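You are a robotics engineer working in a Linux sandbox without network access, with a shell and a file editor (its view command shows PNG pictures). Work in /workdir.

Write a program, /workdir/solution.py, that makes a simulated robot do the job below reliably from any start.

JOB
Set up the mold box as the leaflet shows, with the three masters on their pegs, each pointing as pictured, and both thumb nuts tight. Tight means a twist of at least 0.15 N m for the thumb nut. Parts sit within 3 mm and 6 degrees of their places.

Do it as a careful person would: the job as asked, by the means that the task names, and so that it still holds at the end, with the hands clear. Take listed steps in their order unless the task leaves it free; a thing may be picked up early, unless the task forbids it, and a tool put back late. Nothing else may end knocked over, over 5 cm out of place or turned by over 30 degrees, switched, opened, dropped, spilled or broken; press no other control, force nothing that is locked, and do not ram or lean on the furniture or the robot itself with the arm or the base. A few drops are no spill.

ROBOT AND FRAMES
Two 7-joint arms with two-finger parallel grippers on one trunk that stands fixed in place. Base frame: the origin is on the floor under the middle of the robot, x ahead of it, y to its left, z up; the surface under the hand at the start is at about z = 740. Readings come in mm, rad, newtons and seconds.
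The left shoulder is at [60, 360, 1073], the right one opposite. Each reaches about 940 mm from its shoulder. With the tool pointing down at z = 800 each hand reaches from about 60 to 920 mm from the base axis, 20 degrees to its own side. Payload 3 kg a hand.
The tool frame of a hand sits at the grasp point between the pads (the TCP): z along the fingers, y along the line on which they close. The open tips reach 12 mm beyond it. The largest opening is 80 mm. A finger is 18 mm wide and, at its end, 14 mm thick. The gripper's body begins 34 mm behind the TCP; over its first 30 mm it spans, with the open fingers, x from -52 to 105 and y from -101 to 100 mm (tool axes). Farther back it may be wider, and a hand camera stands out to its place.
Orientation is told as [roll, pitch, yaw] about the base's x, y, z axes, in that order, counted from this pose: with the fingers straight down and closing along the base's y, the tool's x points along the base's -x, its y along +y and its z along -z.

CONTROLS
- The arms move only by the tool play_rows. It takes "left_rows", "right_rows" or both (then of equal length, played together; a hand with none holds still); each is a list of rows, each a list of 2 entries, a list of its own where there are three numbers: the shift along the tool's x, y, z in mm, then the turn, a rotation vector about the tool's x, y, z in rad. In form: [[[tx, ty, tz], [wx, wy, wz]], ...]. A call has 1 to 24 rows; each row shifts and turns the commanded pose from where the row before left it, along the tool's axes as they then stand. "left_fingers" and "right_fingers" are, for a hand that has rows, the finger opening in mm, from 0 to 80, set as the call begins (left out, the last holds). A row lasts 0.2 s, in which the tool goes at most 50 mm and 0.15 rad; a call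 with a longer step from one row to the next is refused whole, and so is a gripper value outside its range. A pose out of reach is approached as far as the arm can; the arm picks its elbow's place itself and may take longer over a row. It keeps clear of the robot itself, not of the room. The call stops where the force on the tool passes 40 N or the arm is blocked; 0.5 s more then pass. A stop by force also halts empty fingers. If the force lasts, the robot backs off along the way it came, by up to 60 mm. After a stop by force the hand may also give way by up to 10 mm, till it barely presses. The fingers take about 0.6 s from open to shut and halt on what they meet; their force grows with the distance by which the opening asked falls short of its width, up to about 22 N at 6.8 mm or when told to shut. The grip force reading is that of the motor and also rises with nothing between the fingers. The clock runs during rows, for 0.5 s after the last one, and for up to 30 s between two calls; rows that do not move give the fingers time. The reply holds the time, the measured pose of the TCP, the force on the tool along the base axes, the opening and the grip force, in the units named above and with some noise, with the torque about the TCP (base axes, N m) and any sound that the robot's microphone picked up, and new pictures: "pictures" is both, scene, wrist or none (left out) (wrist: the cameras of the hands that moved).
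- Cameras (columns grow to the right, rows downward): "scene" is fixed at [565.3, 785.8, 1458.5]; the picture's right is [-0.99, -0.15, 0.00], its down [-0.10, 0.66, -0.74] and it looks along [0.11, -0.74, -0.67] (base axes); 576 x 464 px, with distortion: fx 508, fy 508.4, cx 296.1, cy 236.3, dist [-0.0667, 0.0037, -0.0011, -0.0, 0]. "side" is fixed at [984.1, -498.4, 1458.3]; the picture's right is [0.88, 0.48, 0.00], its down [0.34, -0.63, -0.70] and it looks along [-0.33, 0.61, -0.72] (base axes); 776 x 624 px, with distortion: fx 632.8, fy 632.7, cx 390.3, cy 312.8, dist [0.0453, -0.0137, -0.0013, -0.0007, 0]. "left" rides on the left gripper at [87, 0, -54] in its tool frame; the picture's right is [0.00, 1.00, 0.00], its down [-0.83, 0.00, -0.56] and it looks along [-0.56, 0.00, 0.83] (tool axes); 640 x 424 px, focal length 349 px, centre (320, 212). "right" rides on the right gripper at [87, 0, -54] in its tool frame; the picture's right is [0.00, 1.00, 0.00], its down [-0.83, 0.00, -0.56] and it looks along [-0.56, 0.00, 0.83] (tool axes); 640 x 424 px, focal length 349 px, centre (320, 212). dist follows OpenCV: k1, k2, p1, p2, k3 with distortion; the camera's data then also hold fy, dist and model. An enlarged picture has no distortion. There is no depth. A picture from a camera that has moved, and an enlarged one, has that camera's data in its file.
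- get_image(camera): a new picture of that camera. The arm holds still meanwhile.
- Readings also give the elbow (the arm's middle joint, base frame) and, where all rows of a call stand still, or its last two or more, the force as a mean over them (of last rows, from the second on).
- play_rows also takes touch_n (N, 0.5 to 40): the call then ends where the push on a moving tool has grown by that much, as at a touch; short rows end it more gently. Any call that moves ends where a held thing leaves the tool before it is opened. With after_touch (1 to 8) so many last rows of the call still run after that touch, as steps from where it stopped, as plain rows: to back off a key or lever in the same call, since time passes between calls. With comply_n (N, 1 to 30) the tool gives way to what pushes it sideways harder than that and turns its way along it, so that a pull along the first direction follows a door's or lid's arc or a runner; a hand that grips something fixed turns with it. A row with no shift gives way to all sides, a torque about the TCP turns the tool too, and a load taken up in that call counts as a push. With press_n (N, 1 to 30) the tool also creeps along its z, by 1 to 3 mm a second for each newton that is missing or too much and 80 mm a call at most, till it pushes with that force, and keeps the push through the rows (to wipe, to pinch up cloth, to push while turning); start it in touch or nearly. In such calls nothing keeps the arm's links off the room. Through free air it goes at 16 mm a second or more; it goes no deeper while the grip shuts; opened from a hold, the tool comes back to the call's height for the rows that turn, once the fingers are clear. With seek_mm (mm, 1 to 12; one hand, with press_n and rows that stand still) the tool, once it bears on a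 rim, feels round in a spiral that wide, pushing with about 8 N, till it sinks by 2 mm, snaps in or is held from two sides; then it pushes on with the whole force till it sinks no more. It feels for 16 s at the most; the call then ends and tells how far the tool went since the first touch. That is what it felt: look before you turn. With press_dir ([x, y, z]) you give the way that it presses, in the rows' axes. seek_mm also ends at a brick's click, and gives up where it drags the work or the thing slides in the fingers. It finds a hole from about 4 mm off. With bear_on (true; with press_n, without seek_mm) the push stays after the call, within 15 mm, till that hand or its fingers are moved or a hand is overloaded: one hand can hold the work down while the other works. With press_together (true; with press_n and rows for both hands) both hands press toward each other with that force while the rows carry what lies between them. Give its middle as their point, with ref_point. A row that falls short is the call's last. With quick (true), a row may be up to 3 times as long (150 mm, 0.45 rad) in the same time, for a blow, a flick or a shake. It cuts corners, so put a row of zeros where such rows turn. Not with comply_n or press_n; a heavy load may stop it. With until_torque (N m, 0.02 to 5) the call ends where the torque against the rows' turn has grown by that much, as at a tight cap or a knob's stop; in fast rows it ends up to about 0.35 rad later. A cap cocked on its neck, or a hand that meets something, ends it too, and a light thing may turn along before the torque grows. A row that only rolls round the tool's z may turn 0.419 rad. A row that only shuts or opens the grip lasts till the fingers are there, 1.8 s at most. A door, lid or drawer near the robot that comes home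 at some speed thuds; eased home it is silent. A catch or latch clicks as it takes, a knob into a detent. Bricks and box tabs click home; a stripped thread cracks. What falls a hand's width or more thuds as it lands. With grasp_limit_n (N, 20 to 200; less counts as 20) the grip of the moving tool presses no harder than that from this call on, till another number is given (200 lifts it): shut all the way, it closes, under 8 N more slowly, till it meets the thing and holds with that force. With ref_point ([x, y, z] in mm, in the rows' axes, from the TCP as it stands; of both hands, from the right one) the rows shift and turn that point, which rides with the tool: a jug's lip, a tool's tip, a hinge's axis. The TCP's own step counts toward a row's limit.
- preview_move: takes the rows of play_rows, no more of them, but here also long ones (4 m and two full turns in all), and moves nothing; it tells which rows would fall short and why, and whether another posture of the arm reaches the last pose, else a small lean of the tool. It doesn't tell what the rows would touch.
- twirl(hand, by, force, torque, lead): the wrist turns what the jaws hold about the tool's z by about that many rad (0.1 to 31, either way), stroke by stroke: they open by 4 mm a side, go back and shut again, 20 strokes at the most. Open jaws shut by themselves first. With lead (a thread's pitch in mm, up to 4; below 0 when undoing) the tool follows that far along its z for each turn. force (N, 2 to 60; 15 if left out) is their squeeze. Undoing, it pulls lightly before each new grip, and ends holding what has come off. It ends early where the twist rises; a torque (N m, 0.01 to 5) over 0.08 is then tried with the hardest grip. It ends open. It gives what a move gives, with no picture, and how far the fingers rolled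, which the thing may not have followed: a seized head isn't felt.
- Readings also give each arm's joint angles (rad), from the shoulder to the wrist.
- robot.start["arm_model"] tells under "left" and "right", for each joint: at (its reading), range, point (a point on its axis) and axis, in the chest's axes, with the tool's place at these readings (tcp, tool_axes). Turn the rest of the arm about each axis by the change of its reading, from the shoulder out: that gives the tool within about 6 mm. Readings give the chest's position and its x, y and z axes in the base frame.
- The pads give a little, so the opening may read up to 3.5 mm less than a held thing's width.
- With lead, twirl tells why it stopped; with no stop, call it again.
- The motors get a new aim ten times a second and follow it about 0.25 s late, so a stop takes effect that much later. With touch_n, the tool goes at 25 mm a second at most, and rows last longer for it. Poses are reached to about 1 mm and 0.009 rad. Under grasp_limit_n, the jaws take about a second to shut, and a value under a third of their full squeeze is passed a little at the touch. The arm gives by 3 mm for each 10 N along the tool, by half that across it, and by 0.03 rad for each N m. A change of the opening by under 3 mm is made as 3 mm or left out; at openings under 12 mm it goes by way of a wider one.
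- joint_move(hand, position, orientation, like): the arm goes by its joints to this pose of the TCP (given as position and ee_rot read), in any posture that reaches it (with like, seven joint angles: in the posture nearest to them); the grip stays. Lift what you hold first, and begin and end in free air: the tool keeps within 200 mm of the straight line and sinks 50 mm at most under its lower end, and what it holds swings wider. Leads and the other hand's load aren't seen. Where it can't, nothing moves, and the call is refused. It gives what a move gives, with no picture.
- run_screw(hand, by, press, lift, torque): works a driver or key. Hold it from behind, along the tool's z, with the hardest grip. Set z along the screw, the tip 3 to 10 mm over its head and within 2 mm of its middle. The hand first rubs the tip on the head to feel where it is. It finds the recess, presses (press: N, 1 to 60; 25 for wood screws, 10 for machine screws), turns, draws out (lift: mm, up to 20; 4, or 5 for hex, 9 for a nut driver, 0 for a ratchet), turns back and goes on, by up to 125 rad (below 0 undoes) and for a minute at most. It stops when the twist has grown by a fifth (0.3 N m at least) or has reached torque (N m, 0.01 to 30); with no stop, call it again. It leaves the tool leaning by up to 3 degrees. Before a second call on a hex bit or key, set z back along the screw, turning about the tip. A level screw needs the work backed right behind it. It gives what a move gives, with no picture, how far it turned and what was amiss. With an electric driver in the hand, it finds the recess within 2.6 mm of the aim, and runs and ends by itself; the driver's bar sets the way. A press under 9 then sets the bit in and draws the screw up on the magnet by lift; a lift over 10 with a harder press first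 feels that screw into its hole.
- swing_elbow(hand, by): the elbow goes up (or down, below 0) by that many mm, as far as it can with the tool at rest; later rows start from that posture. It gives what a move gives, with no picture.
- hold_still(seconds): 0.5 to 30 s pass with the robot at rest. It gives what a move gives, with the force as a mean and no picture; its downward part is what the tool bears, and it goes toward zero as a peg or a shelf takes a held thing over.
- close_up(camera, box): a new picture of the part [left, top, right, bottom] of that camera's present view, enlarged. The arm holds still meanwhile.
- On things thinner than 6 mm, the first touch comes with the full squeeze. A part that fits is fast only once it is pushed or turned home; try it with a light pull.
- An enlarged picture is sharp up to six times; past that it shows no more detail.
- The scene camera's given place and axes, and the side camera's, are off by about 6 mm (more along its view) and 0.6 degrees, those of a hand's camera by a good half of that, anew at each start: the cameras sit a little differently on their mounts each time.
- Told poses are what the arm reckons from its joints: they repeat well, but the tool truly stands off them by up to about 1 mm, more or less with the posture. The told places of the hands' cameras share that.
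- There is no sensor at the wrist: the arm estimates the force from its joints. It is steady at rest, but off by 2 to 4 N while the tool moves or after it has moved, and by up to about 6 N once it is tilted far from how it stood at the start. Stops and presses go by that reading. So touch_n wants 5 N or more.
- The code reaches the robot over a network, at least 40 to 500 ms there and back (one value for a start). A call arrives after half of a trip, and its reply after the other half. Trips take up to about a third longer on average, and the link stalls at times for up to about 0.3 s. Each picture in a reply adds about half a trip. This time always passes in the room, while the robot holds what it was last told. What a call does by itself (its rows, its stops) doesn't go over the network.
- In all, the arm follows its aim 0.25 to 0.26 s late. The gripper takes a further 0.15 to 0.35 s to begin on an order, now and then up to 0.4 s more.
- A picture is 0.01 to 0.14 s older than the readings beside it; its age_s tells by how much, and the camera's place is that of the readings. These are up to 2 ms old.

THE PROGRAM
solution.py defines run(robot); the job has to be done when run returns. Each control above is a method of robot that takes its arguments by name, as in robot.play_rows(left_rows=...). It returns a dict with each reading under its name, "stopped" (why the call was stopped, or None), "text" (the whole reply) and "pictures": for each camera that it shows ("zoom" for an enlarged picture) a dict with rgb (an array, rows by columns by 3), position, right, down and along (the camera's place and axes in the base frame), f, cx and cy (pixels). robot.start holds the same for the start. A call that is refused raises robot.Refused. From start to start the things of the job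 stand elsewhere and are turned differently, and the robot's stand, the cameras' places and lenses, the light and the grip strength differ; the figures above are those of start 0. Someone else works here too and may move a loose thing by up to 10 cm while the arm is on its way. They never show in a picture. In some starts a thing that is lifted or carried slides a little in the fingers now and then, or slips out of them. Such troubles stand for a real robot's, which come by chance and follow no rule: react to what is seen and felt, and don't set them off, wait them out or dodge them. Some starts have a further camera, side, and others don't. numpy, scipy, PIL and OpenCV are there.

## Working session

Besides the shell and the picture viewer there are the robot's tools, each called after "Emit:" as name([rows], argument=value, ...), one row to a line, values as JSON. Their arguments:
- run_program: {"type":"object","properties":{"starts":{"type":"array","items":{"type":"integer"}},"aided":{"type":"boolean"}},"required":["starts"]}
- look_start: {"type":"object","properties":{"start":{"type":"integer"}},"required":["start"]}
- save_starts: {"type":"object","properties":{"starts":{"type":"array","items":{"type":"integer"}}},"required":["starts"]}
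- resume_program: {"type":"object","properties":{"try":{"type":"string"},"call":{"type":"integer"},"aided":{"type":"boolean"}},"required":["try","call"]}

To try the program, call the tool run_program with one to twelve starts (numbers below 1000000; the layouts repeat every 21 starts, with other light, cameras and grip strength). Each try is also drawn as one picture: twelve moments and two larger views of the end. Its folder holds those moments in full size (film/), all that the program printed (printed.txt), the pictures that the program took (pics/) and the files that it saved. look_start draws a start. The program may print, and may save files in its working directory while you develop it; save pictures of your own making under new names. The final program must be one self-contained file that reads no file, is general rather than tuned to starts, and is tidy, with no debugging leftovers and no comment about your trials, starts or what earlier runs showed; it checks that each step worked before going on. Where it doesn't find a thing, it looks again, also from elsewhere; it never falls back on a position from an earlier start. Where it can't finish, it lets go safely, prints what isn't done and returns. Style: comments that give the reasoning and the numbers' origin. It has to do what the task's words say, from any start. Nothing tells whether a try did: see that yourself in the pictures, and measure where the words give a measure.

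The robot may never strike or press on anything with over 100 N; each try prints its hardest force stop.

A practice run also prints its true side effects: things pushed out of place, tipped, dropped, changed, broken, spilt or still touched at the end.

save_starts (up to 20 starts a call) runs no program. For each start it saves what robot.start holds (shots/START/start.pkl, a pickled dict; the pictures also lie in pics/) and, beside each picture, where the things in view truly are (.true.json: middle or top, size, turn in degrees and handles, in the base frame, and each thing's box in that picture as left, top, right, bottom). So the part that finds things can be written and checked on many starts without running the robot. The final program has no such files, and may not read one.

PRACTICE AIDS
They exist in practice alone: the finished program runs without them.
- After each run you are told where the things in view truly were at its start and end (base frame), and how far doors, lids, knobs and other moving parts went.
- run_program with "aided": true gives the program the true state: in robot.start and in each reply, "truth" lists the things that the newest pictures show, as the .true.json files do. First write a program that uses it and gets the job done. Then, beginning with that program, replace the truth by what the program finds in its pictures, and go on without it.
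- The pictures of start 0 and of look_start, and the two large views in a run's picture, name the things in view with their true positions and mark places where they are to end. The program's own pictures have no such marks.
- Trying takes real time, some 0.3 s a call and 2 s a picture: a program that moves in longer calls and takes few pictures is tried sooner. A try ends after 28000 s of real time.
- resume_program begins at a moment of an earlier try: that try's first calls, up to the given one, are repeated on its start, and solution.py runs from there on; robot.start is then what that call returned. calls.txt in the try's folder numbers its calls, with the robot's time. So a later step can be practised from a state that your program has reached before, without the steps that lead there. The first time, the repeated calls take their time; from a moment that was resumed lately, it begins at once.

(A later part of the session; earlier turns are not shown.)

```bash
cd /workdir && cat src/45_colour.py src/50_fit.py src/55_find.py
```

```text
# ---------------------------------------------------------------------------
# Colours, taken against the table's own, which cancels light, cast and exposure
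# ---------------------------------------------------------------------------

# Ranges of hue (degrees), saturation and brightness, from samples of each material.
COLOURS = {
    "red": ((-28, 12), (0.40, 9), (0.12, 9)),
    "orange": ((8, 30), (0.45, 9), (0.45, 9)),
    "yellow": ((30, 64), (0.53, 9), (0.12, 9)),
    "teal": ((155, 203), (0.33, 9), (0.10, 9)),
    "blue": ((207, 250), (0.42, 9), (0.15, 9)),
    "table": ((-99, 999), (-1, 0.12), (0.8, 9)),
    "wood": ((18, 52), (0.16, 0.55), (0.45, 9)),
    "white": ((180, 275), (0.06, 0.3), (0.62, 9)),
    "dark": ((-99, 999), (-1, 0.42), (-1, 0.62)),
    "black": ((-99, 999), (-1, 0.45), (-1, 0.45)),
}


def table_colour(rgb, guess):
    """The median of the pixels that are about the table's guessed colour."""
    ratios = np.log((rgb.reshape(-1, 3) + 1) / guess)
    level = ratios.mean(1, keepdims=True)
    like = (np.abs(ratios - level).max(1) < 0.06) & (np.abs(level[:, 0]) < 0.6)
    return np.median(rgb.reshape(-1, 3)[like], 0) if like.mean() > 0.03 else guess


def commonest_colour(views):
    """Most of the work area is bare table, so the median of its colour ratios is the table's."""
    spots = at_height(np.mgrid[540:860:8, -550:650:8].reshape(2, -1).T, TABLE_Z)
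    colours = []
    for view in views:
        pixels = view.project(spots)[0]
        colours.append(sample(view.rgb, pixels[view.shows(pixels)][None])[0] + 1)
    colours = np.concatenate(colours)
    ratios = np.median(colours / colours[:, 1:2], 0)
    return table_colour(colours, ratios * np.percentile(colours[:, 1], 60))


def likeness(view, colour):
    """A picture from 0 to 1 of how well each pixel fits the colour."""
    if "hsv" not in view.cache:
        smooth = cv2.GaussianBlur(view.rgb, (0, 0), 0.7)
        balanced = smooth / table_colour(smooth[::4, ::4], view.table).astype(np.float32)
        view.cache["hsv"] = cv2.cvtColor(balanced, cv2.COLOR_RGB2HSV)
        view.cache["hsv"][..., 0] = (view.cache["hsv"][..., 0] + 60) % 360 - 60
    if colour not in view.cache:
        # A bar's sheen (0.4) and its shadow (0.45) come close, so black fades slowly.
        widths = (8, 0.1, 0.3 if colour == "black" else 0.08)
        ramps = [np.minimum(values - low, high - values) / width + 0.5 for values, (low, high), width
                 in zip(cv2.split(view.cache["hsv"]), COLOURS[colour], widths)]
        view.cache[colour] = np.clip(np.min(ramps, 0), 0, 1)
    return view.cache[colour]


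# ---------------------------------------------------------------------------
# Fitting a shape's pose to the edges in pictures
# ---------------------------------------------------------------------------


def sample(image, pixels):
    pixels = pixels.astype(np.float32)
    return cv2.remap(image, pixels[..., 0], pixels[..., 1], cv2.INTER_LINEAR,
                     borderMode=cv2.BORDER_REPLICATE)


def find_edges(shape, place, view, others, reach):
    """Searches across each visible edge, `reach` mm to either side.

    Returns the points, their across directions and kinds, the offsets (mm) and
    strengths (0 to 1) of the three best candidates, and the size of a pixel there.
    """
    points, ways, across, kind = shape.seen_edges(place, view, others)
    if len(points) < 3:
        return None
    grain = view.project(points)[1] / view.f
    step = np.maximum(0.6 * grain, reach / 14)
    count = int(np.clip(np.max(reach / step), 4, 14)) + 3
    offsets = step[:, None] * np.arange(-count, count + 1)
    line = points[:, None] + offsets[..., None] * across[:, None]
    # Three lines side by side average the grain away.
    lines = [view.project(line + k * (step[:, None] * ways)[:, None])[0] for k in (-1.5, 0, 1.5)]
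    colours = np.mean([sample(view.rgb, pixels) for pixels in lines], 0)
    contrast = np.linalg.norm(colours[:, 2:] - colours[:, :-2], axis=2)
    strength = contrast ** 2 / (contrast ** 2 + (5 + 0.06 * colours[:, 1:-1].mean(2)) ** 2)
    peak = (contrast[:, 2:-2] >= contrast[:, 1:-3]) & (contrast[:, 2:-2] > contrast[:, 3:-1])
    strength = strength[:, 2:-2] * peak * view.shows(lines[1][:, 3:-3], 1)
    if shape.colour:
        # The silhouette has the part's colour inside only, a crease on both sides.
        # Sheen washes the colour out, so an edge without it still counts a little.
        own = sample(likeness(view, shape.colour), lines[1])
        inner, outer = own[:, :-6], own[:, 6:]
        gate = np.select([kind[:, None] > 0, kind[:, None] == 0],
                         [np.clip(1.5 * (inner - outer), 0, 1),
                          np.minimum(inner, outer)], np.maximum(inner, outer))
        strength *= 0.25 + 0.75 * gate
    # Beside a strong edge, the ripples of the lens's sharpening count for little.
    strength *= np.sqrt(contrast[:, 2:-2] / (1e-3 + cv2.dilate(contrast, np.ones((1, 9)))[:, 2:-2]))
    best = np.argsort(-strength, 1)[:, :3]
    before, top, after = (np.take_along_axis(contrast, best + k, 1) for k in (1, 2, 3))
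    between = np.clip(0.5 * (after - before) / np.maximum(2 * top - before - after, 1e-3), -.5, .5)
    found = np.take_along_axis(offsets, best + 3, 1) + between * step[:, None]
    return points, across, kind, found, np.take_along_axis(strength, best, 1), grain


def nudged(place, change):
    """The pose after a small shift and turn (six numbers) in its own frame."""
    return place @ pose(change[:3], turn(change[3:6]))


def difference(place, reference):
    change = inverse(reference) @ place
    return np.r_[change[:3, 3], turn_of(change[:3, :3])]


def stiffness(mm, degrees):
    """A prior's weights, from the spreads expected along and about a pose's axes."""
    return np.diag(np.r_[np.ones(3) * mm, np.ones(3) * degrees * DEG] ** -2.0)


def carried_over(prior, place):
    """A prior in one frame's axes, for a thing that has this pose in that frame."""
    axes = place[:3, :3]
    change = np.block([[axes, np.cross(place[:3, 3], axes.T).T], [np.zeros((3, 3)), axes]])
    return change.T @ prior @ change


class Fit:
    """A pose with the share of the expected edges that were found: its support.

    For a coloured part that counts the silhouette, and `detail` the lines within.
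    """

    def __init__(self, place, support=0.0, detail=0.0, count=0, weights=None):
        self.place, self.support, self.detail = place, support, detail
        self.count, self.weights = count, weights

    @property
    def score(self):
        return self.support + 0.4 * self.detail


def fit(shape, place, views, prior, reaches=(4, 1.5, 0.8), others=(), anchor=None):
    """Refines the pose, held to `anchor` (else to where it starts) by the prior."""
    anchor = place if anchor is None else anchor
    result = Fit(place)
    for reach in reaches:
        found = [find_edges(shape, place, v, list(others) + fingers_in(v), reach) for v in views]
        found = [f for f in found if f is not None]
        if not found:
            return Fit(place)
        points, across, kind, offsets, strength, grain = map(np.concatenate, zip(*found))
        across = across @ place[:3, :3]
        # A seventh unknown lets the silhouette be some 0.2 mm too wide or narrow all round,
        # as blur and sheen make it; else that would be taken for distance.
        slopes = np.c_[across, np.cross(apply(inverse(place), points), across), kind > 0]
        held = block_diag(prior, 0.2 ** -2)
        # An edge is good to half a pixel and the model to 0.1 mm; neighbours err
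        # alike, so that many points count as no more than about 60.
        noise = np.hypot(0.5 * grain, 0.1)
        trust = np.where(kind == 0, 0.5, 1) * min(1, 60 / len(points))
        off_anchor, change = np.r_[difference(place, anchor), 0], np.zeros(7)
        for width in np.geomspace(0.7 * reach, 0.2 * reach, 8):
            spread = np.maximum(width, 1.5 * noise)[:, None]
            miss = offsets - (slopes @ change)[:, None]
            share = strength * np.exp(-0.5 * (miss / spread) ** 2)
            share /= share.sum(1, keepdims=True) + 0.15
            weight = trust / np.maximum(noise, 0.25 * width) ** 2
            weights = slopes.T @ (slopes * (weight * share.sum(1))[:, None])
            pull = slopes.T @ (weight * np.sum(share * offsets, 1))
            change = np.linalg.solve(weights + held, pull - held @ off_anchor)
        place = nudged(place, change)
        miss = np.abs(offsets - (slopes[:, :6] @ change[:6])[:, None])
        hit = np.max(np.minimum(2 * strength, 1) * (miss < 0.25 + 2 * noise[:, None]), 1)
        counted = kind > 0 if shape.colour and np.any(kind > 0) else kind < 2
        result = Fit(place, hit[counted].mean(), hit[~counted].sum() / (np.sum(~counted) + 5),
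                     int(counted.sum()), weights[:6, :6])
    return result


# ---------------------------------------------------------------------------
# Finding things without knowing where they are
# ---------------------------------------------------------------------------

# The work area as a grid seen from above: rows run along x, columns along y.
AREA_LOW, AREA_HIGH, CELL = np.array([380.0, -640.0]), np.array([1120.0, 720.0]), 2.0
GRID = np.stack(np.meshgrid(*[np.arange(a, b, CELL) for a, b in zip(AREA_LOW, AREA_HIGH)],
                            indexing="ij"), -1)


def fill(image, pixels, value):
    hull = cv2.convexHull(np.round(np.clip(pixels, -2e4, 2e4) * 16).astype(np.int32))
    cv2.fillConvexPoly(image, hull, value, cv2.LINE_8, 4)


def covered(view, things, margin=2):
    """The pixels that the fingers and these (shape, pose) pairs take up."""
    mask = np.zeros(view.rgb.shape[:2], np.uint8)
    for shape, place in list(things) + fingers_in(view):
        for prism in shape.prisms:
            pixels, depth = view.project(apply(place, prism.corners))
            if np.any(depth > 1):
                fill(mask, pixels, 1)
    return cv2.dilate(mask, np.ones((2 * margin + 1,) * 2, np.uint8)) > 0


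def from_above(views, colours, z, skip=()):
    """Per colour, its mean likeness over the views at each cell, at that height."""
    points = np.dstack([GRID, np.full(GRID.shape[:2], z)])
    sums, count = np.zeros((len(colours),) + GRID.shape[:2], np.float32), 0
    for view in views:
        pixels, depth = view.project(points)
        seen = view.shows(pixels) & (depth > 20)
        seen &= sample(covered(view, skip).astype(np.float32), pixels) < 0.5
        count = count + seen
        for total, colour in zip(sums, colours):
            total += seen * sample(likeness(view, colour), pixels)
    return sums / np.maximum(count, 1).astype(np.float32)


def best_patches(chart, inside, around, yaws, count=1):
    """Poses (on the table) at which the outline `inside` has most of the chart and the
    rest of the outline `around` least. The best comes first; they lie well apart."""
    chart = cv2.resize(chart, None, fx=0.5, fy=0.5, interpolation=cv2.INTER_AREA)
    half = int(np.linalg.norm(around, axis=1).max() / (2 * CELL)) + 1
    scores = []
    for yaw in yaws:
        stencil = np.zeros((2 * half + 1,) * 2, np.float32)
        for outline, value in ((around, -1), (inside, 1)):
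            fill(stencil, (outline @ about_z(yaw)[:2, :2].T)[:, ::-1] / (2 * CELL) + half, value)
        stencil /= np.where(stencil > 0, np.sum(stencil > 0), np.sum(stencil < 0))
        scores.append(cv2.filter2D(chart, -1, stencil, borderType=cv2.BORDER_CONSTANT))
    scores, places = np.array(scores), []
    for _ in range(count):
        k, i, j = np.unravel_index(np.argmax(scores), scores.shape)
        places.append(pose((*(GRID[2 * i, 2 * j] + CELL / 2), TABLE_Z), about_z(yaws[k])))
        scores[:, max(i - half // 2, 0):i + half // 2, max(j - half // 2, 0):j + half // 2] = -1
    return places


def outline_planes(view, colour, level, near, radius, skip):
    """Planes through the camera that touch the patch of this colour about `near`.

    Rows are a normal (outward) and its distance from the origin. Where the
    patch meets something that may hide the rest of it, it gives none.
    """
    hidden = covered(view, skip)
    hidden[:2], hidden[-2:], hidden[:, :2], hidden[:, -2:] = True, True, True, True
    centre, depth = view.project(near)
    span = radius * view.f / max(depth, 1)
    rows, columns = np.ogrid[:hidden.shape[0], :hidden.shape[1]]
    away = np.hypot(columns - centre[0], rows - centre[1]) / span
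    mask = ((likeness(view, colour) > level) & ~hidden & (away < 1.8)).astype(np.uint8)
    # Opening takes away threads of shadow, about 2 mm wide, that join it to other patches.
    size = max(2, round(2 * view.f / max(depth, 100)))
    labels = cv2.connectedComponents(cv2.morphologyEx(mask, cv2.MORPH_OPEN, np.ones((size, size))))[1]
    votes = np.bincount(labels.ravel(), np.exp(-2 * away ** 2).ravel())
    if len(votes) < 2 or depth < 20:
        return np.zeros((0, 4))
    patch = cv2.dilate((labels == 1 + np.argmax(votes[1:])).astype(np.uint8), np.ones((3, 3))) & mask
    pixels = np.argwhere(patch)[:, ::-1]
    doubtful = cv2.dilate((hidden | (away >= 1.8)).astype(np.uint8), np.ones((5, 5)))
    planes = []
    for way in arc(1, count=24):
        touch = pixels[np.argmax(pixels @ way)]
        if not doubtful[touch[1], touch[0]]:
            line = touch + 0.5 * way + np.outer((1, -1), (-way[1], way[0]))
            normal = unit(np.cross(*view.rays(line)))
            planes.append(np.r_[normal, normal @ view.camera[:3, 3]])
    return np.reshape(planes, (-1, 4))


def all_attitudes():
    """Rotations about 18 degrees apart: 125 ways up, spread as on a sunflower, by 20 turns."""
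    k = np.arange(124)
    up, around = 1 - k / 61.5, k * 2.39996
    ups = np.c_[np.sqrt(1 - up ** 2) * np.cos(around), np.sqrt(1 - up ** 2) * np.sin(around), up]
    return np.array([swing((0, 0, 1), u) @ about_z(a) for u in ups for a in np.arange(20) * 18 * DEG])


ATTITUDES = all_attitudes()


def poses_within(kind, planes, count=5):
    """The poses, unlike each other, in which the part best touches all the planes."""
    normals, distances = planes[:, :3], planes[:, 3]
    corners = (kind.corners - kind.middle).astype(np.float32)
    turned = (normals @ ATTITUDES).astype(np.float32)
    gaps = distances - (turned @ corners.T).max(2)
    shifts = gaps @ np.linalg.pinv(normals).T
    misfit = np.abs(gaps - shifts @ normals.T).mean(1)
    # Parts mostly lie the right way up, so those attitudes are always tried.
    tried = np.r_[np.argsort(misfit)[:40], np.argsort(misfit[:20])[:6]]
    results = []
    for axes, shift in zip(ATTITUDES[tried], shifts[tried]):
        for width in (8, 4, 2, 2, 1, 1, 1):
            levers = corners[np.argmax(normals @ axes @ corners.T, 1)] @ axes.T
            miss = distances - np.sum(normals * (levers + shift), 1)
            slopes = np.c_[normals, np.cross(levers, normals)]
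            weighted = slopes.T / (1 + (miss / width) ** 2)
            change = np.linalg.solve(weighted @ slopes + np.diag([.01] * 3 + [10] * 3), weighted @ miss)
            axes, shift = turn(change[3:]) @ axes, shift + change[:3]
        place = pose(shift - axes @ kind.middle, axes)
        sunk = max(0, TABLE_Z - 2 - apply(place, kind.corners)[:, 2].min())
        results.append((np.minimum(np.abs(miss), 3).mean() + 0.2 * sunk, place))
    places = []
    for _, place in sorted(results, key=lambda result: result[0]):
        if len(places) < count and all(unlike(kind, place, other) > 3 for other in places):
            places.append(place)
    return places


def unlike(kind, a, b):
    """How far the part's corners at one pose are from its corners at the other, at the most."""
    gaps = apply(a, kind.corners)[:, None] - apply(b, kind.corners)
    return np.linalg.norm(gaps, axis=2).min(1).max()


def marking_strength(kind, place, views, others=()):
    """How clearly a master's socket shows, or None where it faces away."""
    scores = []
    for view in views:
        # At a grazing view the rim can't be told from the face's own edges.
        facing = unit(place[:3, 3] - view.camera[:3, 3]) @ place[:3, 2]
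        found = find_edges(kind, place, view, list(others) + fingers_in(view), 1.0)
        if facing > 0.35 and found is not None and np.sum(found[2] < 0) > 12:
            offsets, strength, grain = (x[found[2] < 0] for x in found[3:])
            spread = 0.25 + 0.5 * grain[:, None]
            scores.append(np.max(strength * np.exp(-0.5 * (offsets / spread) ** 2), 1).mean())
    return max(scores, default=None)


def right_way_round(kind, place, views, others=()):
    """Of the poses that differ only in the socket, the one that the pictures bear out.

    A socket that shows nowhere is on the side that faces away, or else down."""
    def score(p):
        strength = marking_strength(kind, p, views, others)
        return (0.3 if strength is None else strength) + 0.02 * p[2, 2]
    return max((place @ t for t in kind.looks), key=score) if kind in MASTERS else place


def look_alikes(kind, things):
    """Those of the things whose colour could pass for this kind's."""
    return [(shape, place) for shape, place in things
            if shape is LEAFLET or shape.colour == kind.colour or (shape is BASE and kind is BAR)]


def overturned(kind, place):
    """The pose in which the part's bulk is where it is, but the other way up."""
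    height = {NUT: 19, BAR: 9.5, SHORT_WALL: WALL_HEIGHT, LONG_WALL: WALL_HEIGHT}[kind]
    return place @ pose((0, 0, height), turn((math.pi, 0, 0)))


def identify(kinds, near, views, others, guess=None):
    """Which of these kinds (of one colour) lies about `near`, and its fitted pose."""
    colour, radius = kinds[0].colour, kinds[0].radius
    skip, relief = look_alikes(kinds[0], others), Relief(others)
    found = [(kinds[0], Fit(guess))]

    def attempt(kind, start, reaches=(2.5, 1.2, 0.8)):
        result = fit(kind, start, views, stiffness(3, 8), reaches, others)
        found.append((kind, at_rest(kind, result, views, relief, others)))
        found.sort(key=lambda item: -item[1].score)
        return result.place

    if guess is not None:
        attempt(kinds[0], guess, (4, 2, 1))
    for level in (0.55, 0.8, 0.25):
        if found[0][1].support > 0.9:
            break
        planes = [outline_planes(view, colour, level, near, radius, skip) for view in views]
        for kind in kinds if sum(len(p) >= 8 for p in planes) >= 2 else ():
            for start in poses_within(kind, np.concatenate(planes)):
                attempt(kind, start)
    kind, best = found[0]
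    if best.support > 0 and kind in MASTERS:
        best.place = right_way_round(kind, best.place, views, others)
    elif best.support > 0:
        for height in (0, -5, 5) if kind is NUT else (0,):
            attempt(kind, raised(overturned(kind, best.place), height))
    return found[0]
```

```bash
cd /workdir && cat src/60_scene.py src/70_plan.py
```

```text
# ---------------------------------------------------------------------------
# What is known of the table
# ---------------------------------------------------------------------------

FLAT = stiffness((8, 8, 0.01), (0.01, 0.01, 4))  # a thing that stands on a known level


def find_base(views):
    """The base's pose from scratch; the orange triangle tells its front from its back."""
    chart = from_above(views, ["dark"], BASE_TOP)[0]
    results = [fit(BASE, raised(place, BASE_TOP - TABLE_Z), views, FLAT, (10, 6, 4))
               for place in best_patches(chart, rectangle(-102, 102, -68, 68),
                                         rectangle(-118, 118, -84, 84), np.arange(0, 180, 4) * DEG, 3)]
    place = max(results, key=lambda result: result.support).place
    spots = at_height(TRIANGLE.mean(0) + np.mgrid[-8:9, -8:9].reshape(2, -1).T, 0)

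    def orange(p):
        return sum(sample(likeness(v, "orange"), v.project(apply(p, spots))[0][None]).sum()
                   for v in views if v.shows(v.project(apply(p, spots))[0]).all())
    return max((place, place @ HALF_TURN), key=orange)


def find_pads(views):
    """Where one hand's pictures show its own pads, as a fitted pose in its tool frame."""
    view = copy.copy(views[0])
    view.rgb = np.median([v.rgb for v in views], 0)
    view.camera, view.opening = inverse(view.tool) @ view.camera, None
    lines, inward = pad_lines(views[0].opening)
    shifts = np.mgrid[-12:13, -12:13, -12:13].reshape(3, -1).T
    light = np.log(view.rgb.mean(2) + 5)
    outer, inner = (sample(light, view.project(shifts[:, None] + lines.edges[:, :3] + k * inward)[0])
                    for k in (-0.8, 0.8))
    start = pose(shifts[np.argmax(np.sum(outer - inner, 1))])
    return fit(lines, start, [view], stiffness(3, 0.02), (1.2, 0.8, 0.5))


def calibrate(arms, views, base):
    """Finds how the hand cameras truly sit, and with that the base's pose.

    The pads, always in view, fix where a camera is. The base, flat and the same
    from every side, fixes how it is turned. The views are corrected in place.
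    """
    names = [arm.name for arm in arms]

    def sighting(name, camera, result, true, mm, degrees):
        scatter = np.linalg.inv(result.weights + 1e-6 * np.eye(6)) + np.linalg.inv(stiffness(mm, degrees))
        return (6 * names.index(name), camera, inverse(camera) @ result.place, true,
                np.linalg.cholesky(np.linalg.inv(scatter)).T)

    def residuals(x, sightings):
        # The brief gives the mounts as off by some 4 mm and 0.35 degrees.
        out = [x[:12] / np.tile([4, 4, 4, 0.35 * DEG, 0.35 * DEG, 0.35 * DEG], 2)]
        for k, camera, seen, true, root in sightings:
            true = nudged(base, (x[12], x[13], 0, 0, 0, x[14])) if true is None else true
            out.append(root @ difference(true, nudged(camera, x[k:k + 6]) @ seen))
        return np.concatenate(out)

    for reaches in ((10, 6, 3, 1.5, 0.8), (2, 1, 0.6)):
        sightings = []
        for arm in arms:
            own = [view for view in views if view.hand == arm.name]
            pads = find_pads(own)
            if pads.support > 0.6:
                sightings.append(sighting(arm.name, arm.mount, pads, np.eye(4), 0.1, 5))
            for view in own:
                result = fit(BASE, base, [view], stiffness(10, 1), reaches)
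                if result.support > 0.7 and result.count > 150:
                    # Beside the edges' noise, the told tool pose errs by some 0.7 mm.
                    sightings.append(sighting(arm.name, view.camera, result, None, 0.7, 0.15))
        x = least_squares(residuals, np.zeros(15), args=(sightings,), loss="soft_l1",
                          x_scale=[1, 1, 1, .005, .005, .005] * 2 + [1, 1, .005]).x
        base = nudged(base, (x[12], x[13], 0, 0, 0, x[14]))
        for k, arm in enumerate(arms):
            arm.mount = nudged(arm.mount, x[6 * k:6 * k + 6])
        for view in views:
            view.camera = view.tool @ arms[names.index(view.hand)].mount
    return base


def find_flat(shape, starts, views):
    """The best fit of a thing that stands on the table, from these rough poses."""
    return max((fit(shape, start, views, FLAT, (6, 3, 1.5)) for start in starts),
               key=lambda result: result.support)


def read_drawing(view, leaflet):
    """Each master's seat on the base as the leaflet's drawing from above has it."""
    place = fit(LEAFLET, leaflet, [view], stiffness(4, 1), (3, 1.5, 0.8)).place @ DRAWING
    slips = np.mgrid[-4:5, -4:5].reshape(2, -1, 1).transpose(1, 2, 0) / 2  # up to 2 mm each way

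    def mean(image, points, seat):
        drawn = DRAWING_SCALE * apply(seat, at_height((points + slips).reshape(-1, 2), 0))
        return sample(image, view.project(apply(place, drawn))[0].reshape(len(slips), -1, 2)).mean(1)

    def clear_best(options, score):
        scores = [np.max(score(option)) for option in options]
        if sorted(scores)[-2] > 0.85 * max(scores) - 0.01:
            raise Trouble("the leaflet's drawing is not clear")
        return options[np.argmax(scores)]

    # The triangle tells which way round the base is drawn.
    core = (TRIANGLE + 2 * TRIANGLE.mean(0)) / 3
    place = place @ clear_best([np.eye(4), HALF_TURN], lambda way: mean(likeness(view, "orange"), core, way))
    seats, light = {}, view.rgb.max(2) / view.table.max()
    for kind in MASTERS:
        # Colour tells the peg. It blurs more than brightness, which tells the way it points.
        peg = clear_best([pose((k * PEG_PITCH, 0, 0)) for k in (-1, 0, 1)],
                         lambda seat: mean(likeness(view, kind.colour), arc(4), seat))
        rim, ways = along_outline(kind.prisms[0].outline, 1.0)
        outward = ways[:, ::-1] * (1, -1)
        seats[kind] = clear_best([peg @ pose(axes=about_z(q * math.pi / 2)) for q in range(4)],
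                                 lambda seat: mean(light, rim - 1.6 * outward, seat)
                                 - mean(light, rim + 0.3 * outward, seat))
    return seats


def nearest_views(views, point, count=3):
    """The views that show the point largest, clear of the picture's edge and the fingers."""
    def distance(view):
        pixels, depth = view.project(point)
        clear = view.shows(pixels, 15) and not covered(view, [], 15)[tuple(pixels.astype(int)[::-1])]
        return depth / view.f + (0 if clear else 100)
    return sorted(views, key=distance)[:count]


class Part:
    def __init__(self, kind, place):
        self.kind, self.place = kind, place

    @property
    def middle(self):
        return apply(self.place, self.kind.middle)


def in_slot(part):
    return part.kind in WALLS and tilt(part.place) < 20 * DEG


class Scene:
    """The fixtures, the base, the parts that lie about and those that sit in the box."""

    def __init__(self, views, base):
        self.base, self.base_lost, self.loose, self.seated, self.last_seen = base, False, [], [], {}
        table, wood, white = from_above(views, ["table", "wood", "white"], TABLE_Z + 6)
        rows = cv2.blur(table.mean(1)[:, None], (1, 3))[:, 0]
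        self.table_edge = GRID[np.argmax(rows[4:110] - rows[:106]) + 2, 0, 0]
        wood[GRID[..., 0] < self.table_edge] = 0
        near_square = np.arange(-8, 9, 2) * DEG
        woods = best_patches(wood, rectangle(-105, 105, -98, 98), rectangle(-125, 125, -118, 118),
                             near_square, 2)
        woods = [[place @ pose((0, v, 0)) for v in (-8, 0, 8)] for place in woods]
        # The rack is the one under the long walls.
        teal = from_above(views, ["teal"], TABLE_Z + 40)[0]
        woods.sort(key=lambda starts: teal[np.abs(GRID - starts[1][:2, 3]).max(2) < 105].sum())
        self.board, self.rack = (find_flat(shape, starts, views).place
                                 for shape, starts in zip((BOARD, RACK), woods))
        white[GRID[..., 0] < self.table_edge + 100] = 0
        feet = best_patches(white, rectangle(-210, 210, 0, 20), rectangle(-240, 240, -20, 20),
                            np.arange(-120, -59, 1.5) * DEG, 2)
        self.leaflet = find_flat(LEAFLET, [foot @ pose((u, v, 0)) for foot in feet
                                           for u in (-5, 5) for v in (-8, 0, 8)], views).place
        for k, x in enumerate(RACK_SLOTS):
            self.loose.append(Part(LONG_WALL if k % 2 else SHORT_WALL,
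                                   self.rack @ pose((x, 0, 5), about_z(math.pi / 2))))

    def things(self, without=None):
        """All that is known to stand on the table, as (shape, pose) pairs."""
        return ([(BASE, self.base), (RACK, self.rack), (BOARD, self.board), (LEAFLET, self.leaflet)]
                + [(kind, self.base @ seat) for kind, seat in self.seated]
                + [(part.kind, part.place) for part in self.loose if part is not without])

    def lying(self, kind):
        return [part for part in self.loose if part.kind is kind]

    def forget(self, part):
        self.loose.remove(part)
        self.last_seen[part.kind] = part.middle

    def shown(self, kind, place, views, others):
        """The share of the part's visible outline that has its colour just inside, or None."""
        values = []
        for view in views:
            points, _, across, sort = kind.seen_edges(place, view, others + fingers_in(view))
            pixels = view.project((points - 2 * across)[sort > 0])[0]
            if len(pixels) > 15:
                values.append(sample(likeness(view, kind.colour), pixels[None])[0])
        return np.concatenate(values).mean() if values else None

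    def update(self, views, families):
        """Forgets parts of these families that are gone from their places, and finds new ones."""
        for kinds in families:
            for part in [part for part in self.loose if part.kind in kinds]:
                share = self.shown(part.kind, part.place, views, self.things(part))
                if share is not None and share < 0.3:
                    self.forget(part)
            for near in self.patches(kinds, views):
                kind, result = identify(kinds, near, nearest_views(views, near), self.things())
                if result.support > 0.55:
                    self.loose.append(Part(kind, result.place))

    def patches(self, kinds, views):
        """Middles of the patches of the kinds' colour that no known thing accounts for."""
        skip, found = look_alikes(kinds[0], self.things()), []
        chart = from_above(views, [kinds[0].colour], TABLE_Z + 14, skip)[0]
        chart[GRID[..., 0] < self.table_edge + 4] = 0
        chart[apply(inverse(self.leaflet), at_height(GRID.reshape(-1, 2), 0))[:, 1].reshape(chart.shape) > 120] = 0
        mask = cv2.morphologyEx((chart > 0.4).astype(np.uint8), cv2.MORPH_OPEN, np.ones((3, 3)))
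        _, _, stats, middles = cv2.connectedComponentsWithStats(mask)
        # In mm^2, a patch is from a third to four times the part's face.
        face = np.prod(np.sort(np.ptp(kinds[0].corners, axis=0))[1:])
        for size, middle in zip(stats[1:, cv2.CC_STAT_AREA] * CELL ** 2, middles[1:]):
            if 0.15 * face < size < 4 * face:
                found.append(np.r_[AREA_LOW + CELL * middle[::-1], TABLE_Z + 12])
        return found


FAMILIES = ((HEART,), (DROP,), (STAR, NUT), (BAR,), (SHORT_WALL,), (LONG_WALL,))


# ---------------------------------------------------------------------------
# Planning: what the hand would touch, and which grips work at both ends
# ---------------------------------------------------------------------------


# The hand as boxes in the tool's frame, from the brief and from the other hand's pictures:
# ranges of x, |y| and z, and 1 where y counts from half the opening.
HAND_BOXES = np.array([
    (-9, 9, 0, 14.2, -13, 12, 1), (-10, 10, 7, 20, -21, -13, 1), (-10.5, 10.5, 11, 26, -33, -21, 1),  # finger
    (-20, 20, 0, 101, -65, -33, 0), (-30, 30, 0, 101, -100, -65, 0),  # body
    (-52, -28, 0, 17, -80, -45, 0),  # plug
    (74, 110, 0, 15, -80, -47, 0), (30, 74, 0, 8, -80, -68, 0),  # camera and its stalk
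    (-55, 55, 0, 55, -135, -100, 0), (-90, 90, 0, 90, -200, -135, 0)], np.float32)  # wrist


def hand_points():
    """Points on the boxes' fronts for shut fingers, and the side to which opening moves each."""
    points, sides = [], []
    for x0, x1, y0, y1, _, z, finger in HAND_BOXES:
        gap = 4 if z > 0 else 6 if z > -50 else 15 if z > -90 else 30
        xs, ys = (np.linspace(a, b, 1 + math.ceil((b - a) / gap)) for a, b in ((x0, x1), (y0, y1)))
        for side in (1, -1):
            points += [(x, side * y, z) for x in xs for y in ys]
            sides += [side * finger] * (len(xs) * len(ys))
    return np.array(points, np.float32), np.array(sides, np.float32)


HAND, HAND_SIDES = hand_points()


def hand_at(tool, opening):
    return apply(tool, HAND + np.outer(HAND_SIDES, (0, opening / 2, 0)))


def hand_gap(tools, openings, points):
    """For each tool pose, how near its hand comes to any of the points."""
    tools = np.reshape(tools, (-1, 4, 4)).astype(np.float32)
    x, y, z = np.moveaxis((points.astype(np.float32) - tools[:, None, :3, 3]) @ tools[:, :3, :3], -1, 0)
    gaps = []
    for x0, x1, y0, y1, z0, z1, finger in HAND_BOXES:
        out = np.abs(y) - finger * np.reshape(openings, (-1, 1)).astype(np.float32) / 2
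        gaps.append(np.max([x0 - x, x - x1, y0 - out, out - y1, z0 - z, z - z1], 0).min(1))
    return np.min(gaps, 0)


class Relief:
    """The height of whatever stands at each square millimetre of the work area."""

    def __init__(self, things):
        self.heights = np.full((AREA_HIGH - AREA_LOW).astype(int), TABLE_Z, np.float32)
        slabs = []
        for shape, place in things:
            if shape is LEAFLET:
                slabs += [apply(place, at_height(rectangle(-211, 211, v, 200), 5 + (v + 4) * 1.73))
                          for v in range(-2, 150, 4)]
            elif not isinstance(shape, Kind):
                slabs += [apply(place, prism.corners) for prism in shape.prisms]
        layers = [(slab[:, 2].max(), slab) for slab in slabs]
        for shape, place in things:
            if isinstance(shape, Kind):
                # A part may lie aslant, so it is drawn as contours 2 mm apart.
                points = apply(place, shape.points)
                layers += [(z, points[points[:, 2] > z - 2.1])
                           for z in np.arange(points[:, 2].max(), points[:, 2].min(), -2)]
        for z, points in sorted(layers, key=lambda layer: layer[0]):
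            fill(self.heights, (points[:, :2] - AREA_LOW)[:, ::-1], float(z))
        self.widened = {}

    def under(self, points, margin):
        """The greatest height within `margin` mm of each point."""
        if margin not in self.widened:
            disc = cv2.getStructuringElement(cv2.MORPH_ELLIPSE, (2 * margin + 1,) * 2)
            self.widened[margin] = cv2.dilate(self.heights, disc)
        cells = np.clip(points[..., :2] - AREA_LOW + 0.5, 0, AREA_HIGH - AREA_LOW - 1).astype(int)
        return self.widened[margin][cells[..., 0], cells[..., 1]]

    def headroom(self, tools, openings, margin, load=None):
        """For each tool pose, how far hand and load could sink before they touch."""
        tools = np.reshape(tools, (-1, 4, 4)).astype(np.float32)
        points, sides = HAND, HAND_SIDES
        if load is not None:
            points, sides = np.r_[points, load], np.r_[sides, np.zeros(len(load))]
        spread = np.reshape(openings, (-1, 1, 1)) / 2 * sides[:, None] * tools[:, None, :3, 1]
        points = points @ tools[:, :3, :3].transpose(0, 2, 1) + tools[:, None, :3, 3] + spread
        return np.min(points[..., 2] - self.under(points, margin), 1)


def at_rest(kind, result, views, relief, others):
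    """The fit made to agree with what the part lies on.

    Nearly level over one flat top, it lies flat on that. Else it has at least to touch
    something, and a pose that floats or is sunk in loses support.
    """
    place = result.place
    axis = np.argmax(np.abs(place[2, :3]))
    up = place[:3, axis] * np.sign(place[2, axis])
    if kind in WALLS and axis == 2:
        return result  # upright, it is in a slot
    middle = apply(place, kind.middle)
    flat = pose(middle, swing(up, (0, 0, 1))) @ shifted(place, -middle)
    points = apply(flat, kind.points)
    ground = relief.under(points, 0)
    if up[2] > math.cos(14 * DEG) and np.ptp(ground) < 1 and (axis == 2 or kind in WALLS + (BAR,)):
        flat = raised(flat, ground.max() - points[:, 2].min())
        level = carried_over(stiffness((3, 3, 0.3), (0.05, 0.05, 8)), pose(axes=flat[:3, :3]))
        return fit(kind, flat, views, level, (2, 1), others)
    points = apply(place, kind.points)
    sunk = np.percentile(relief.under(points, 0) - points[:, 2], 90)
    afloat = np.min(points[:, 2] - relief.under(points, 2))
    return Fit(raised(place, np.clip(sunk, 0, 2)),
               result.support - 0.04 * np.clip(max(sunk, afloat) - 1.5, 0, 5), result.detail, result.count)


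def reach_cost(arm, tools):
    """Infinite out of reach; it rises near full stretch and the wrist's stops, and across the body."""
    stretch, twist = arm.slack(tools)
    across = np.maximum(0, -arm.side * tools[..., 1, 3] - 50)
    cost = np.maximum(0, 35 - stretch) / 25 + np.maximum(0, 0.7 - twist) * 2 + across / 150
    return np.where((stretch > 8) & (twist > 0.1), cost, np.inf)


def pose_cost(arm, relief, tools, widths, spares):
    """The cost of having the hand at each pose round a part, and the opening to use.

    The fingers get the first of the `spares` (mm beyond the part's width) that has room.
    """
    cost = reach_cost(arm, tools) + np.where(tools[:, 2, 2] < -0.6, 0, np.inf)
    best, openings = np.full(len(tools), np.inf), np.zeros(len(tools))
    some = np.flatnonzero(np.isfinite(cost))
    some = some[relief.headroom(tools[some], widths[some], 1) > -0.5] if len(some) else some
    for k, spare in enumerate(spares if len(some) else ()):
        # Under 12 mm the gripper would go by way of a wider opening.
        opening = np.clip(widths[some] + spare, 13, 80)
        tight, easy = (relief.headroom(tools[some], opening, margin) for margin in (1, 4))
        # The arm yields 3 mm to 10 N, so half a millimetre too deep is only a light touch.
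        here = cost[some] + 0.4 * k + np.select([easy > 2.5, easy > 0.9, tight > 0.9, tight > -0.5],
                                                [0, 0.4, 1.5, 3], np.inf)
        openings[some] = np.where(here < best[some], opening, openings[some])
        best[some] = np.minimum(best[some], here)
    return best, openings


def seating_cost(arm, relief, kind, grips, widths, targets):
    """For each grip: the least cost of setting the part at a target, which one, and the opening."""
    # A nut is turned about the tool's axis, so that has to be the nut's; and as the hand
    # sinks less than the nut does, the grip must be a deep one.
    apt = (grips[:, 2, 2] < -math.cos(5 * DEG)) & (grips[:, 2, 3] < 19) | (kind is not NUT)
    costs, openings = np.full((2, len(targets), len(grips)), np.inf)
    for k, target in enumerate(targets if apt.any() else ()):
        costs[k, apt], openings[k, apt] = pose_cost(arm, relief, target @ grips[apt], widths[apt], (12, 7))
    which, every = np.argmin(costs, 0), np.arange(len(grips))
    return costs[which, every], which, openings[which, every]


def askew(kind):
    """Turns away from a true grip, with their cost, that bring a far part within reach.

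    The closing pads draw the part into line: a bar swings round on the table, and
    a wall tips in its slot, which allows it about 6 degrees.
    """
    rolls = (0, -5, 5, -10, 10) if kind in WALLS else (0, -7, 7, -15, 15)
    yaws = (0, -15, 15, -30, 30) if kind is BAR else (0, -10, 10, -20, 20) if kind in MASTERS else (0,)
    return [(roll * DEG, yaw * DEG, 1.5 * bool(roll or yaw) + abs(roll) / 8 + abs(yaw) / 20)
            for roll in rolls for yaw in yaws]


Grasp = collections.namedtuple("Grasp", "cost arm part grip width tool opening")


def grasps(arm, relief, part, skews, later=0.0):
    """The ways in which the arm can take the part; `later` is what each grip will cost after."""
    kind, found = part.kind, []
    for roll, yaw, extra in skews:
        tools = part.place @ kind.grips
        # A wall tips about its foot, another part about the middle of the fingertips.
        pivots = apply(part.place, kind.grips[:, :3, 3] * (1, 1, 0)) if in_slot(part) else tools[:, :3] @ (0, 0, 9, 1)
        rolls = Rotation.from_rotvec(roll * unit(np.cross(tools[:, :3, 1], (0, 0, 1)))).as_matrix()
        changes = about_z(yaw) @ rolls
        tools[:, :3, 3] = pivots + np.einsum("kij,kj->ki", changes, tools[:, :3, 3] - pivots)
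        tools[:, :3, :3] = changes @ tools[:, :3, :3]
        across = kind.widths / math.cos(yaw) + 30 * math.tan(abs(yaw))
        costs, openings = pose_cost(arm, relief, tools, across, (20, 13, 8))
        costs += kind.costs + later + extra
        found += [Grasp(costs[k], arm, part, kind.grips[k], kind.widths[k], tools[k], openings[k])
                  for k in np.flatnonzero(np.isfinite(costs))]
    return found


def viewpoint(arm, relief, point, yaw, distance, opening=80, load=None):
    """A tool pose, as near to this yaw and distance as can be, whose camera looks at the point."""
    tools, costs = [], []
    for off in np.arange(-180, 180, 15) * DEG:
        for lean in np.arange(-36, 25, 12) * DEG:
            axes = tool_axes(yaw + off, lean)
            camera = pose(axes=axes) @ CAMERA_NOMINAL
            for farther in (0, 40, 90, 160, 260):
                tools.append(pose(point - (distance + farther) * camera[:3, 2] - camera[:3, 3], axes))
                costs.append(2 * abs(off) + 2 * abs(lean) + farther / 60)
    tools = np.array(tools)
    costs = costs + reach_cost(arm, tools)
    # Nearer than 330 mm to the trunk's axis the arm is in its own way.
    costs[tools[:, 0, 3] < 330] = np.inf
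    for k in np.argsort(costs):
        if np.isfinite(costs[k]) and relief.headroom(tools[k], opening, 8, load)[0] > 20:
            return tools[k]
    return None


def shared_grips(kind, grip, width, costs, count):
    """Of the kind's grips with finite costs, the cheapest that a second hand can take
    while a first has this one: their indices, and their costs with the room counted in."""
    first = [hand_at(grip @ pose((0, 0, -back)), width + spare) for back, spare in ((0, 0), (0, 12), (20, 12))]
    obstacles, found = np.concatenate(first + [kind.points[::2]]), []
    order = np.argsort(costs)[:np.sum(np.isfinite(costs))]
    for some in np.array_split(order, 1 + len(order) // 60):
        gaps = hand_gap(kind.grips[some], kind.widths[some], first[0]) if len(some) else []
        for k, gap in zip(some, gaps):
            if gap > 2.5:
                coming = np.array([kind.grips[k] @ pose((0, 0, -back)) for back in (0, 20, 45)])
                gap = min(gap, hand_gap(coming, kind.widths[k] + 14, obstacles).min())
                if gap > 2.5:
                    found.append((costs[k] + 6 / gap, k))
        if len(found) >= count:
            break
    return sorted(found)[:count]


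def meeting(giver, taker, relief, kind, grips):
    """The cost and pose of the best way to hold the part in the air between the two hands,
    each of which comes from its own side and not from below."""
    places = np.tile(np.eye(4), (len(ATTITUDES), 1, 1))
    places[:, :3, :3], places[:, :3, 3] = ATTITUDES, (560, 0, 930) - ATTITUDES @ kind.middle
    costs = 0
    for arm, grip in zip((giver, taker), grips):
        tools = places @ grip
        ahead, outward, up = tools[:, 0, 2], arm.side * tools[:, 1, 2], tools[:, 2, 2]
        costs = costs + reach_cost(arm, tools) + 2 * outward + 3 * up + 2 * np.maximum(0, -ahead)
        costs[(up > 0.15) | (outward > 0.3)] = np.inf
    for k in np.argsort(costs)[:20]:
        if relief.headroom(places[k] @ np.array(grips), 60, 10, None).min() > 10:
            return costs[k], places[k]
    return np.inf, None


def dragged(base, stud, way, length):
    """The base's poses, 4 mm apart, as the stud at this x is pulled along a line.

    It swings in behind the stud: friction acts as on a mass with a radius of gyration of 65 mm."""
    poses = []
    for _ in range(round(length / 4)):
        lever = stud * base[:3, 0]
        point = base[:3, 3] + lever + 4 * way
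        axes = about_z(4 * np.cross(lever, way)[2] / (65 ** 2 + stud ** 2)) @ base[:3, :3]
        base = pose(point - stud * axes[:, 0], axes)
        poses.append(base)
    return np.array(poses)
```

```bash
cd /workdir && ls runs/008_start5; cat tmp/show.py; grep -n -A12 "CRASH" runs/008_start13/log.txt | cut -c1-200; echo; awk '/^\[(2[3-9][0-9])\]/' runs/008_start5/log.txt | cut -c1-230 | head -60
```

```text
calls.txt
film
film.png
log.txt
notes.pkl
pics
printed.txt
solution.py
views.pkl
"""show.py RUN n1 n2 ... : crops of views with the noted fits drawn; prefix f = full view"""
import sys
exec(open('/workdir/tmp/off.py').read())
KIND={k.name:k for k in MASTERS+(SHORT_WALL,LONG_WALL,BAR,NUT)}
def stream(f):
    out=[]
    try:
        with open(f,'rb') as fh:
            while True: out.append(pickle.load(fh))
    except (EOFError,FileNotFoundError): pass
    return out
def rundir(run): return sorted(glob.glob(f'/workdir/runs/{run}'))[-1]
def views(run,ns=None):
    out={}
    for d in stream(rundir(run)+'/views.pkl'):
        if ns is None or d['number'] in ns:
            v=View.__new__(View); v.__dict__.update(d); v.rgb=cv2.imdecode(d['png'],1).astype(np.float32); v.cache={}; out[d['number']]=v
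    return out
def notes(run): return stream(rundir(run)+'/notes.pkl')
def crop(v,items,S=330,bare=False):
    if not items: return cv2.resize(bgr(v),(S*3//2,S))
    k,p=items[0]; px=v.project(apply(p,k.corners))[0]; c=np.clip(px.mean(0),0,v.size); r=min(212,max(np.ptp(px,axis=0).max()*0.7,30)); sc=S/(2*r)
    w=copy.copy(v); M=np.array([[sc,0,-(c[0]-r+.5)*sc+sc/2-.5],[0,sc,-(c[1]-r+.5)*sc+sc/2-.5]])
    im=cv2.warpAffine(bgr(v),M,(S,S),flags=cv2.INTER_CUBIC)
    for k,p in ([] if bare else items):
        pts,_,_,kk=k.seen_edges(p,v,fingers_in(v))
        for q,t in zip(v.project(pts)[0],kk): cv2.circle(im,tuple(np.round((M@[*q,1])*16).astype(int).tolist()),14,{1:(0,255,0),0:(255,255,0),-1:(255,0,255)}[t],-1,cv2.LINE_AA,4)
    return im
if __name__=='__main__':
    run=sys.argv[1]; A=sys.argv[2:]; V=views(run,[int(a.lstrip('fb')) for a in A]); N=notes(run); ims=[]
    for a in A:
        n=int(a.lstrip('fb')); it=[(KIND[d['kind']],d['place']) for d in N if d['number']==n and 'kind' in d][-1:]
        ims.append(bgr(V[n]) if a[0]=='f' else crop(V[n],it,bare=a[0]=='b'))
    mont(ims,2 if A[0][0]=='f' else 4,'/workdir/tmp/m1.png',None,A)
217:[1256] CRASH Traceback (most recent call last):
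218-  File "solution.py", line 2155, in run
219-    job.work()
220-    ~~~~~~~~^^
221-  File "solution.py", line 2147, in work
222-    self.persist(self.fit_part, kind, seat)
223-    ~~~~~~~~~~~~^^^^^^^^^^^^^^^^^^^^^^^^^^^
224-  File "solution.py", line 2131, in persist
225-    return action(*arguments)
226-  File "solution.py", line 2121, in fit_part
227-    arm = None if self.put_aside(arm, seat) else self.hand_over(arm, seat)
228-                  ~~~~~~~~~~~~~~^^^^^^^^^^^
229-  File "solution.py", line 1851, in put_aside

[238]   locate drop [35, 36] 0.99 0.84/111 (860.9 -157.2 747.4 | -0.0 0.0 -64.4) true-est [0.1, 0.3, 0.6] dyaw 0 tilt 0
[243]   at grasp (0.2 -0.3 1.4 | 0.3 0.1 -0.0)
[245]   wider 0.77 -> 0.87
[245]   load 37 0.53 0.61/29 (0.0 -0.1 0.1 | -0.3 -1.5 -1.8) w 22.5 true-est [0.5, -0.6, 0.3] dyaw 1 tilt 0
[250] TROUBLE the drop isn't in the fingers as it should be
[259]  grasp drop right cost 9.4 grip (-0.9 -3.7 15.8 | 5.9 -11.0 55.8) open 43
[265]   locate drop [41, 42] 0.99 0.84/111 (860.5 -157.5 747.7 | -0.0 -0.0 -64.7) true-est [0.5, -0.5, 0.3] dyaw -0 tilt 0
[271]   at grasp (0.4 -0.3 0.6 | 0.1 0.0 -0.0)
[272]   wider 0.79 -> 0.75
[272]   load 43 0.53 0.64/37 (-0.5 -0.5 0.1 | -0.8 -0.5 -2.7) w 22.5 true-est [1.5, -0.7, 0.2] dyaw 2 tilt 0
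[278] TROUBLE the drop isn't in the fingers as it should be
[286]  grasp drop right cost 9.6 grip (-1.4 -4.4 15.6 | 8.8 -16.5 55.5) open 43
[293]   locate drop [47, 48] 0.99 0.85/111 (860.1 -157.8 747.7 | -0.0 0.0 -65.0) true-est [0.8, -0.2, 0.3] dyaw -0 tilt 0
[298]   at grasp (-0.1 0.6 0.5 | 0.2 0.1 -0.1)
```

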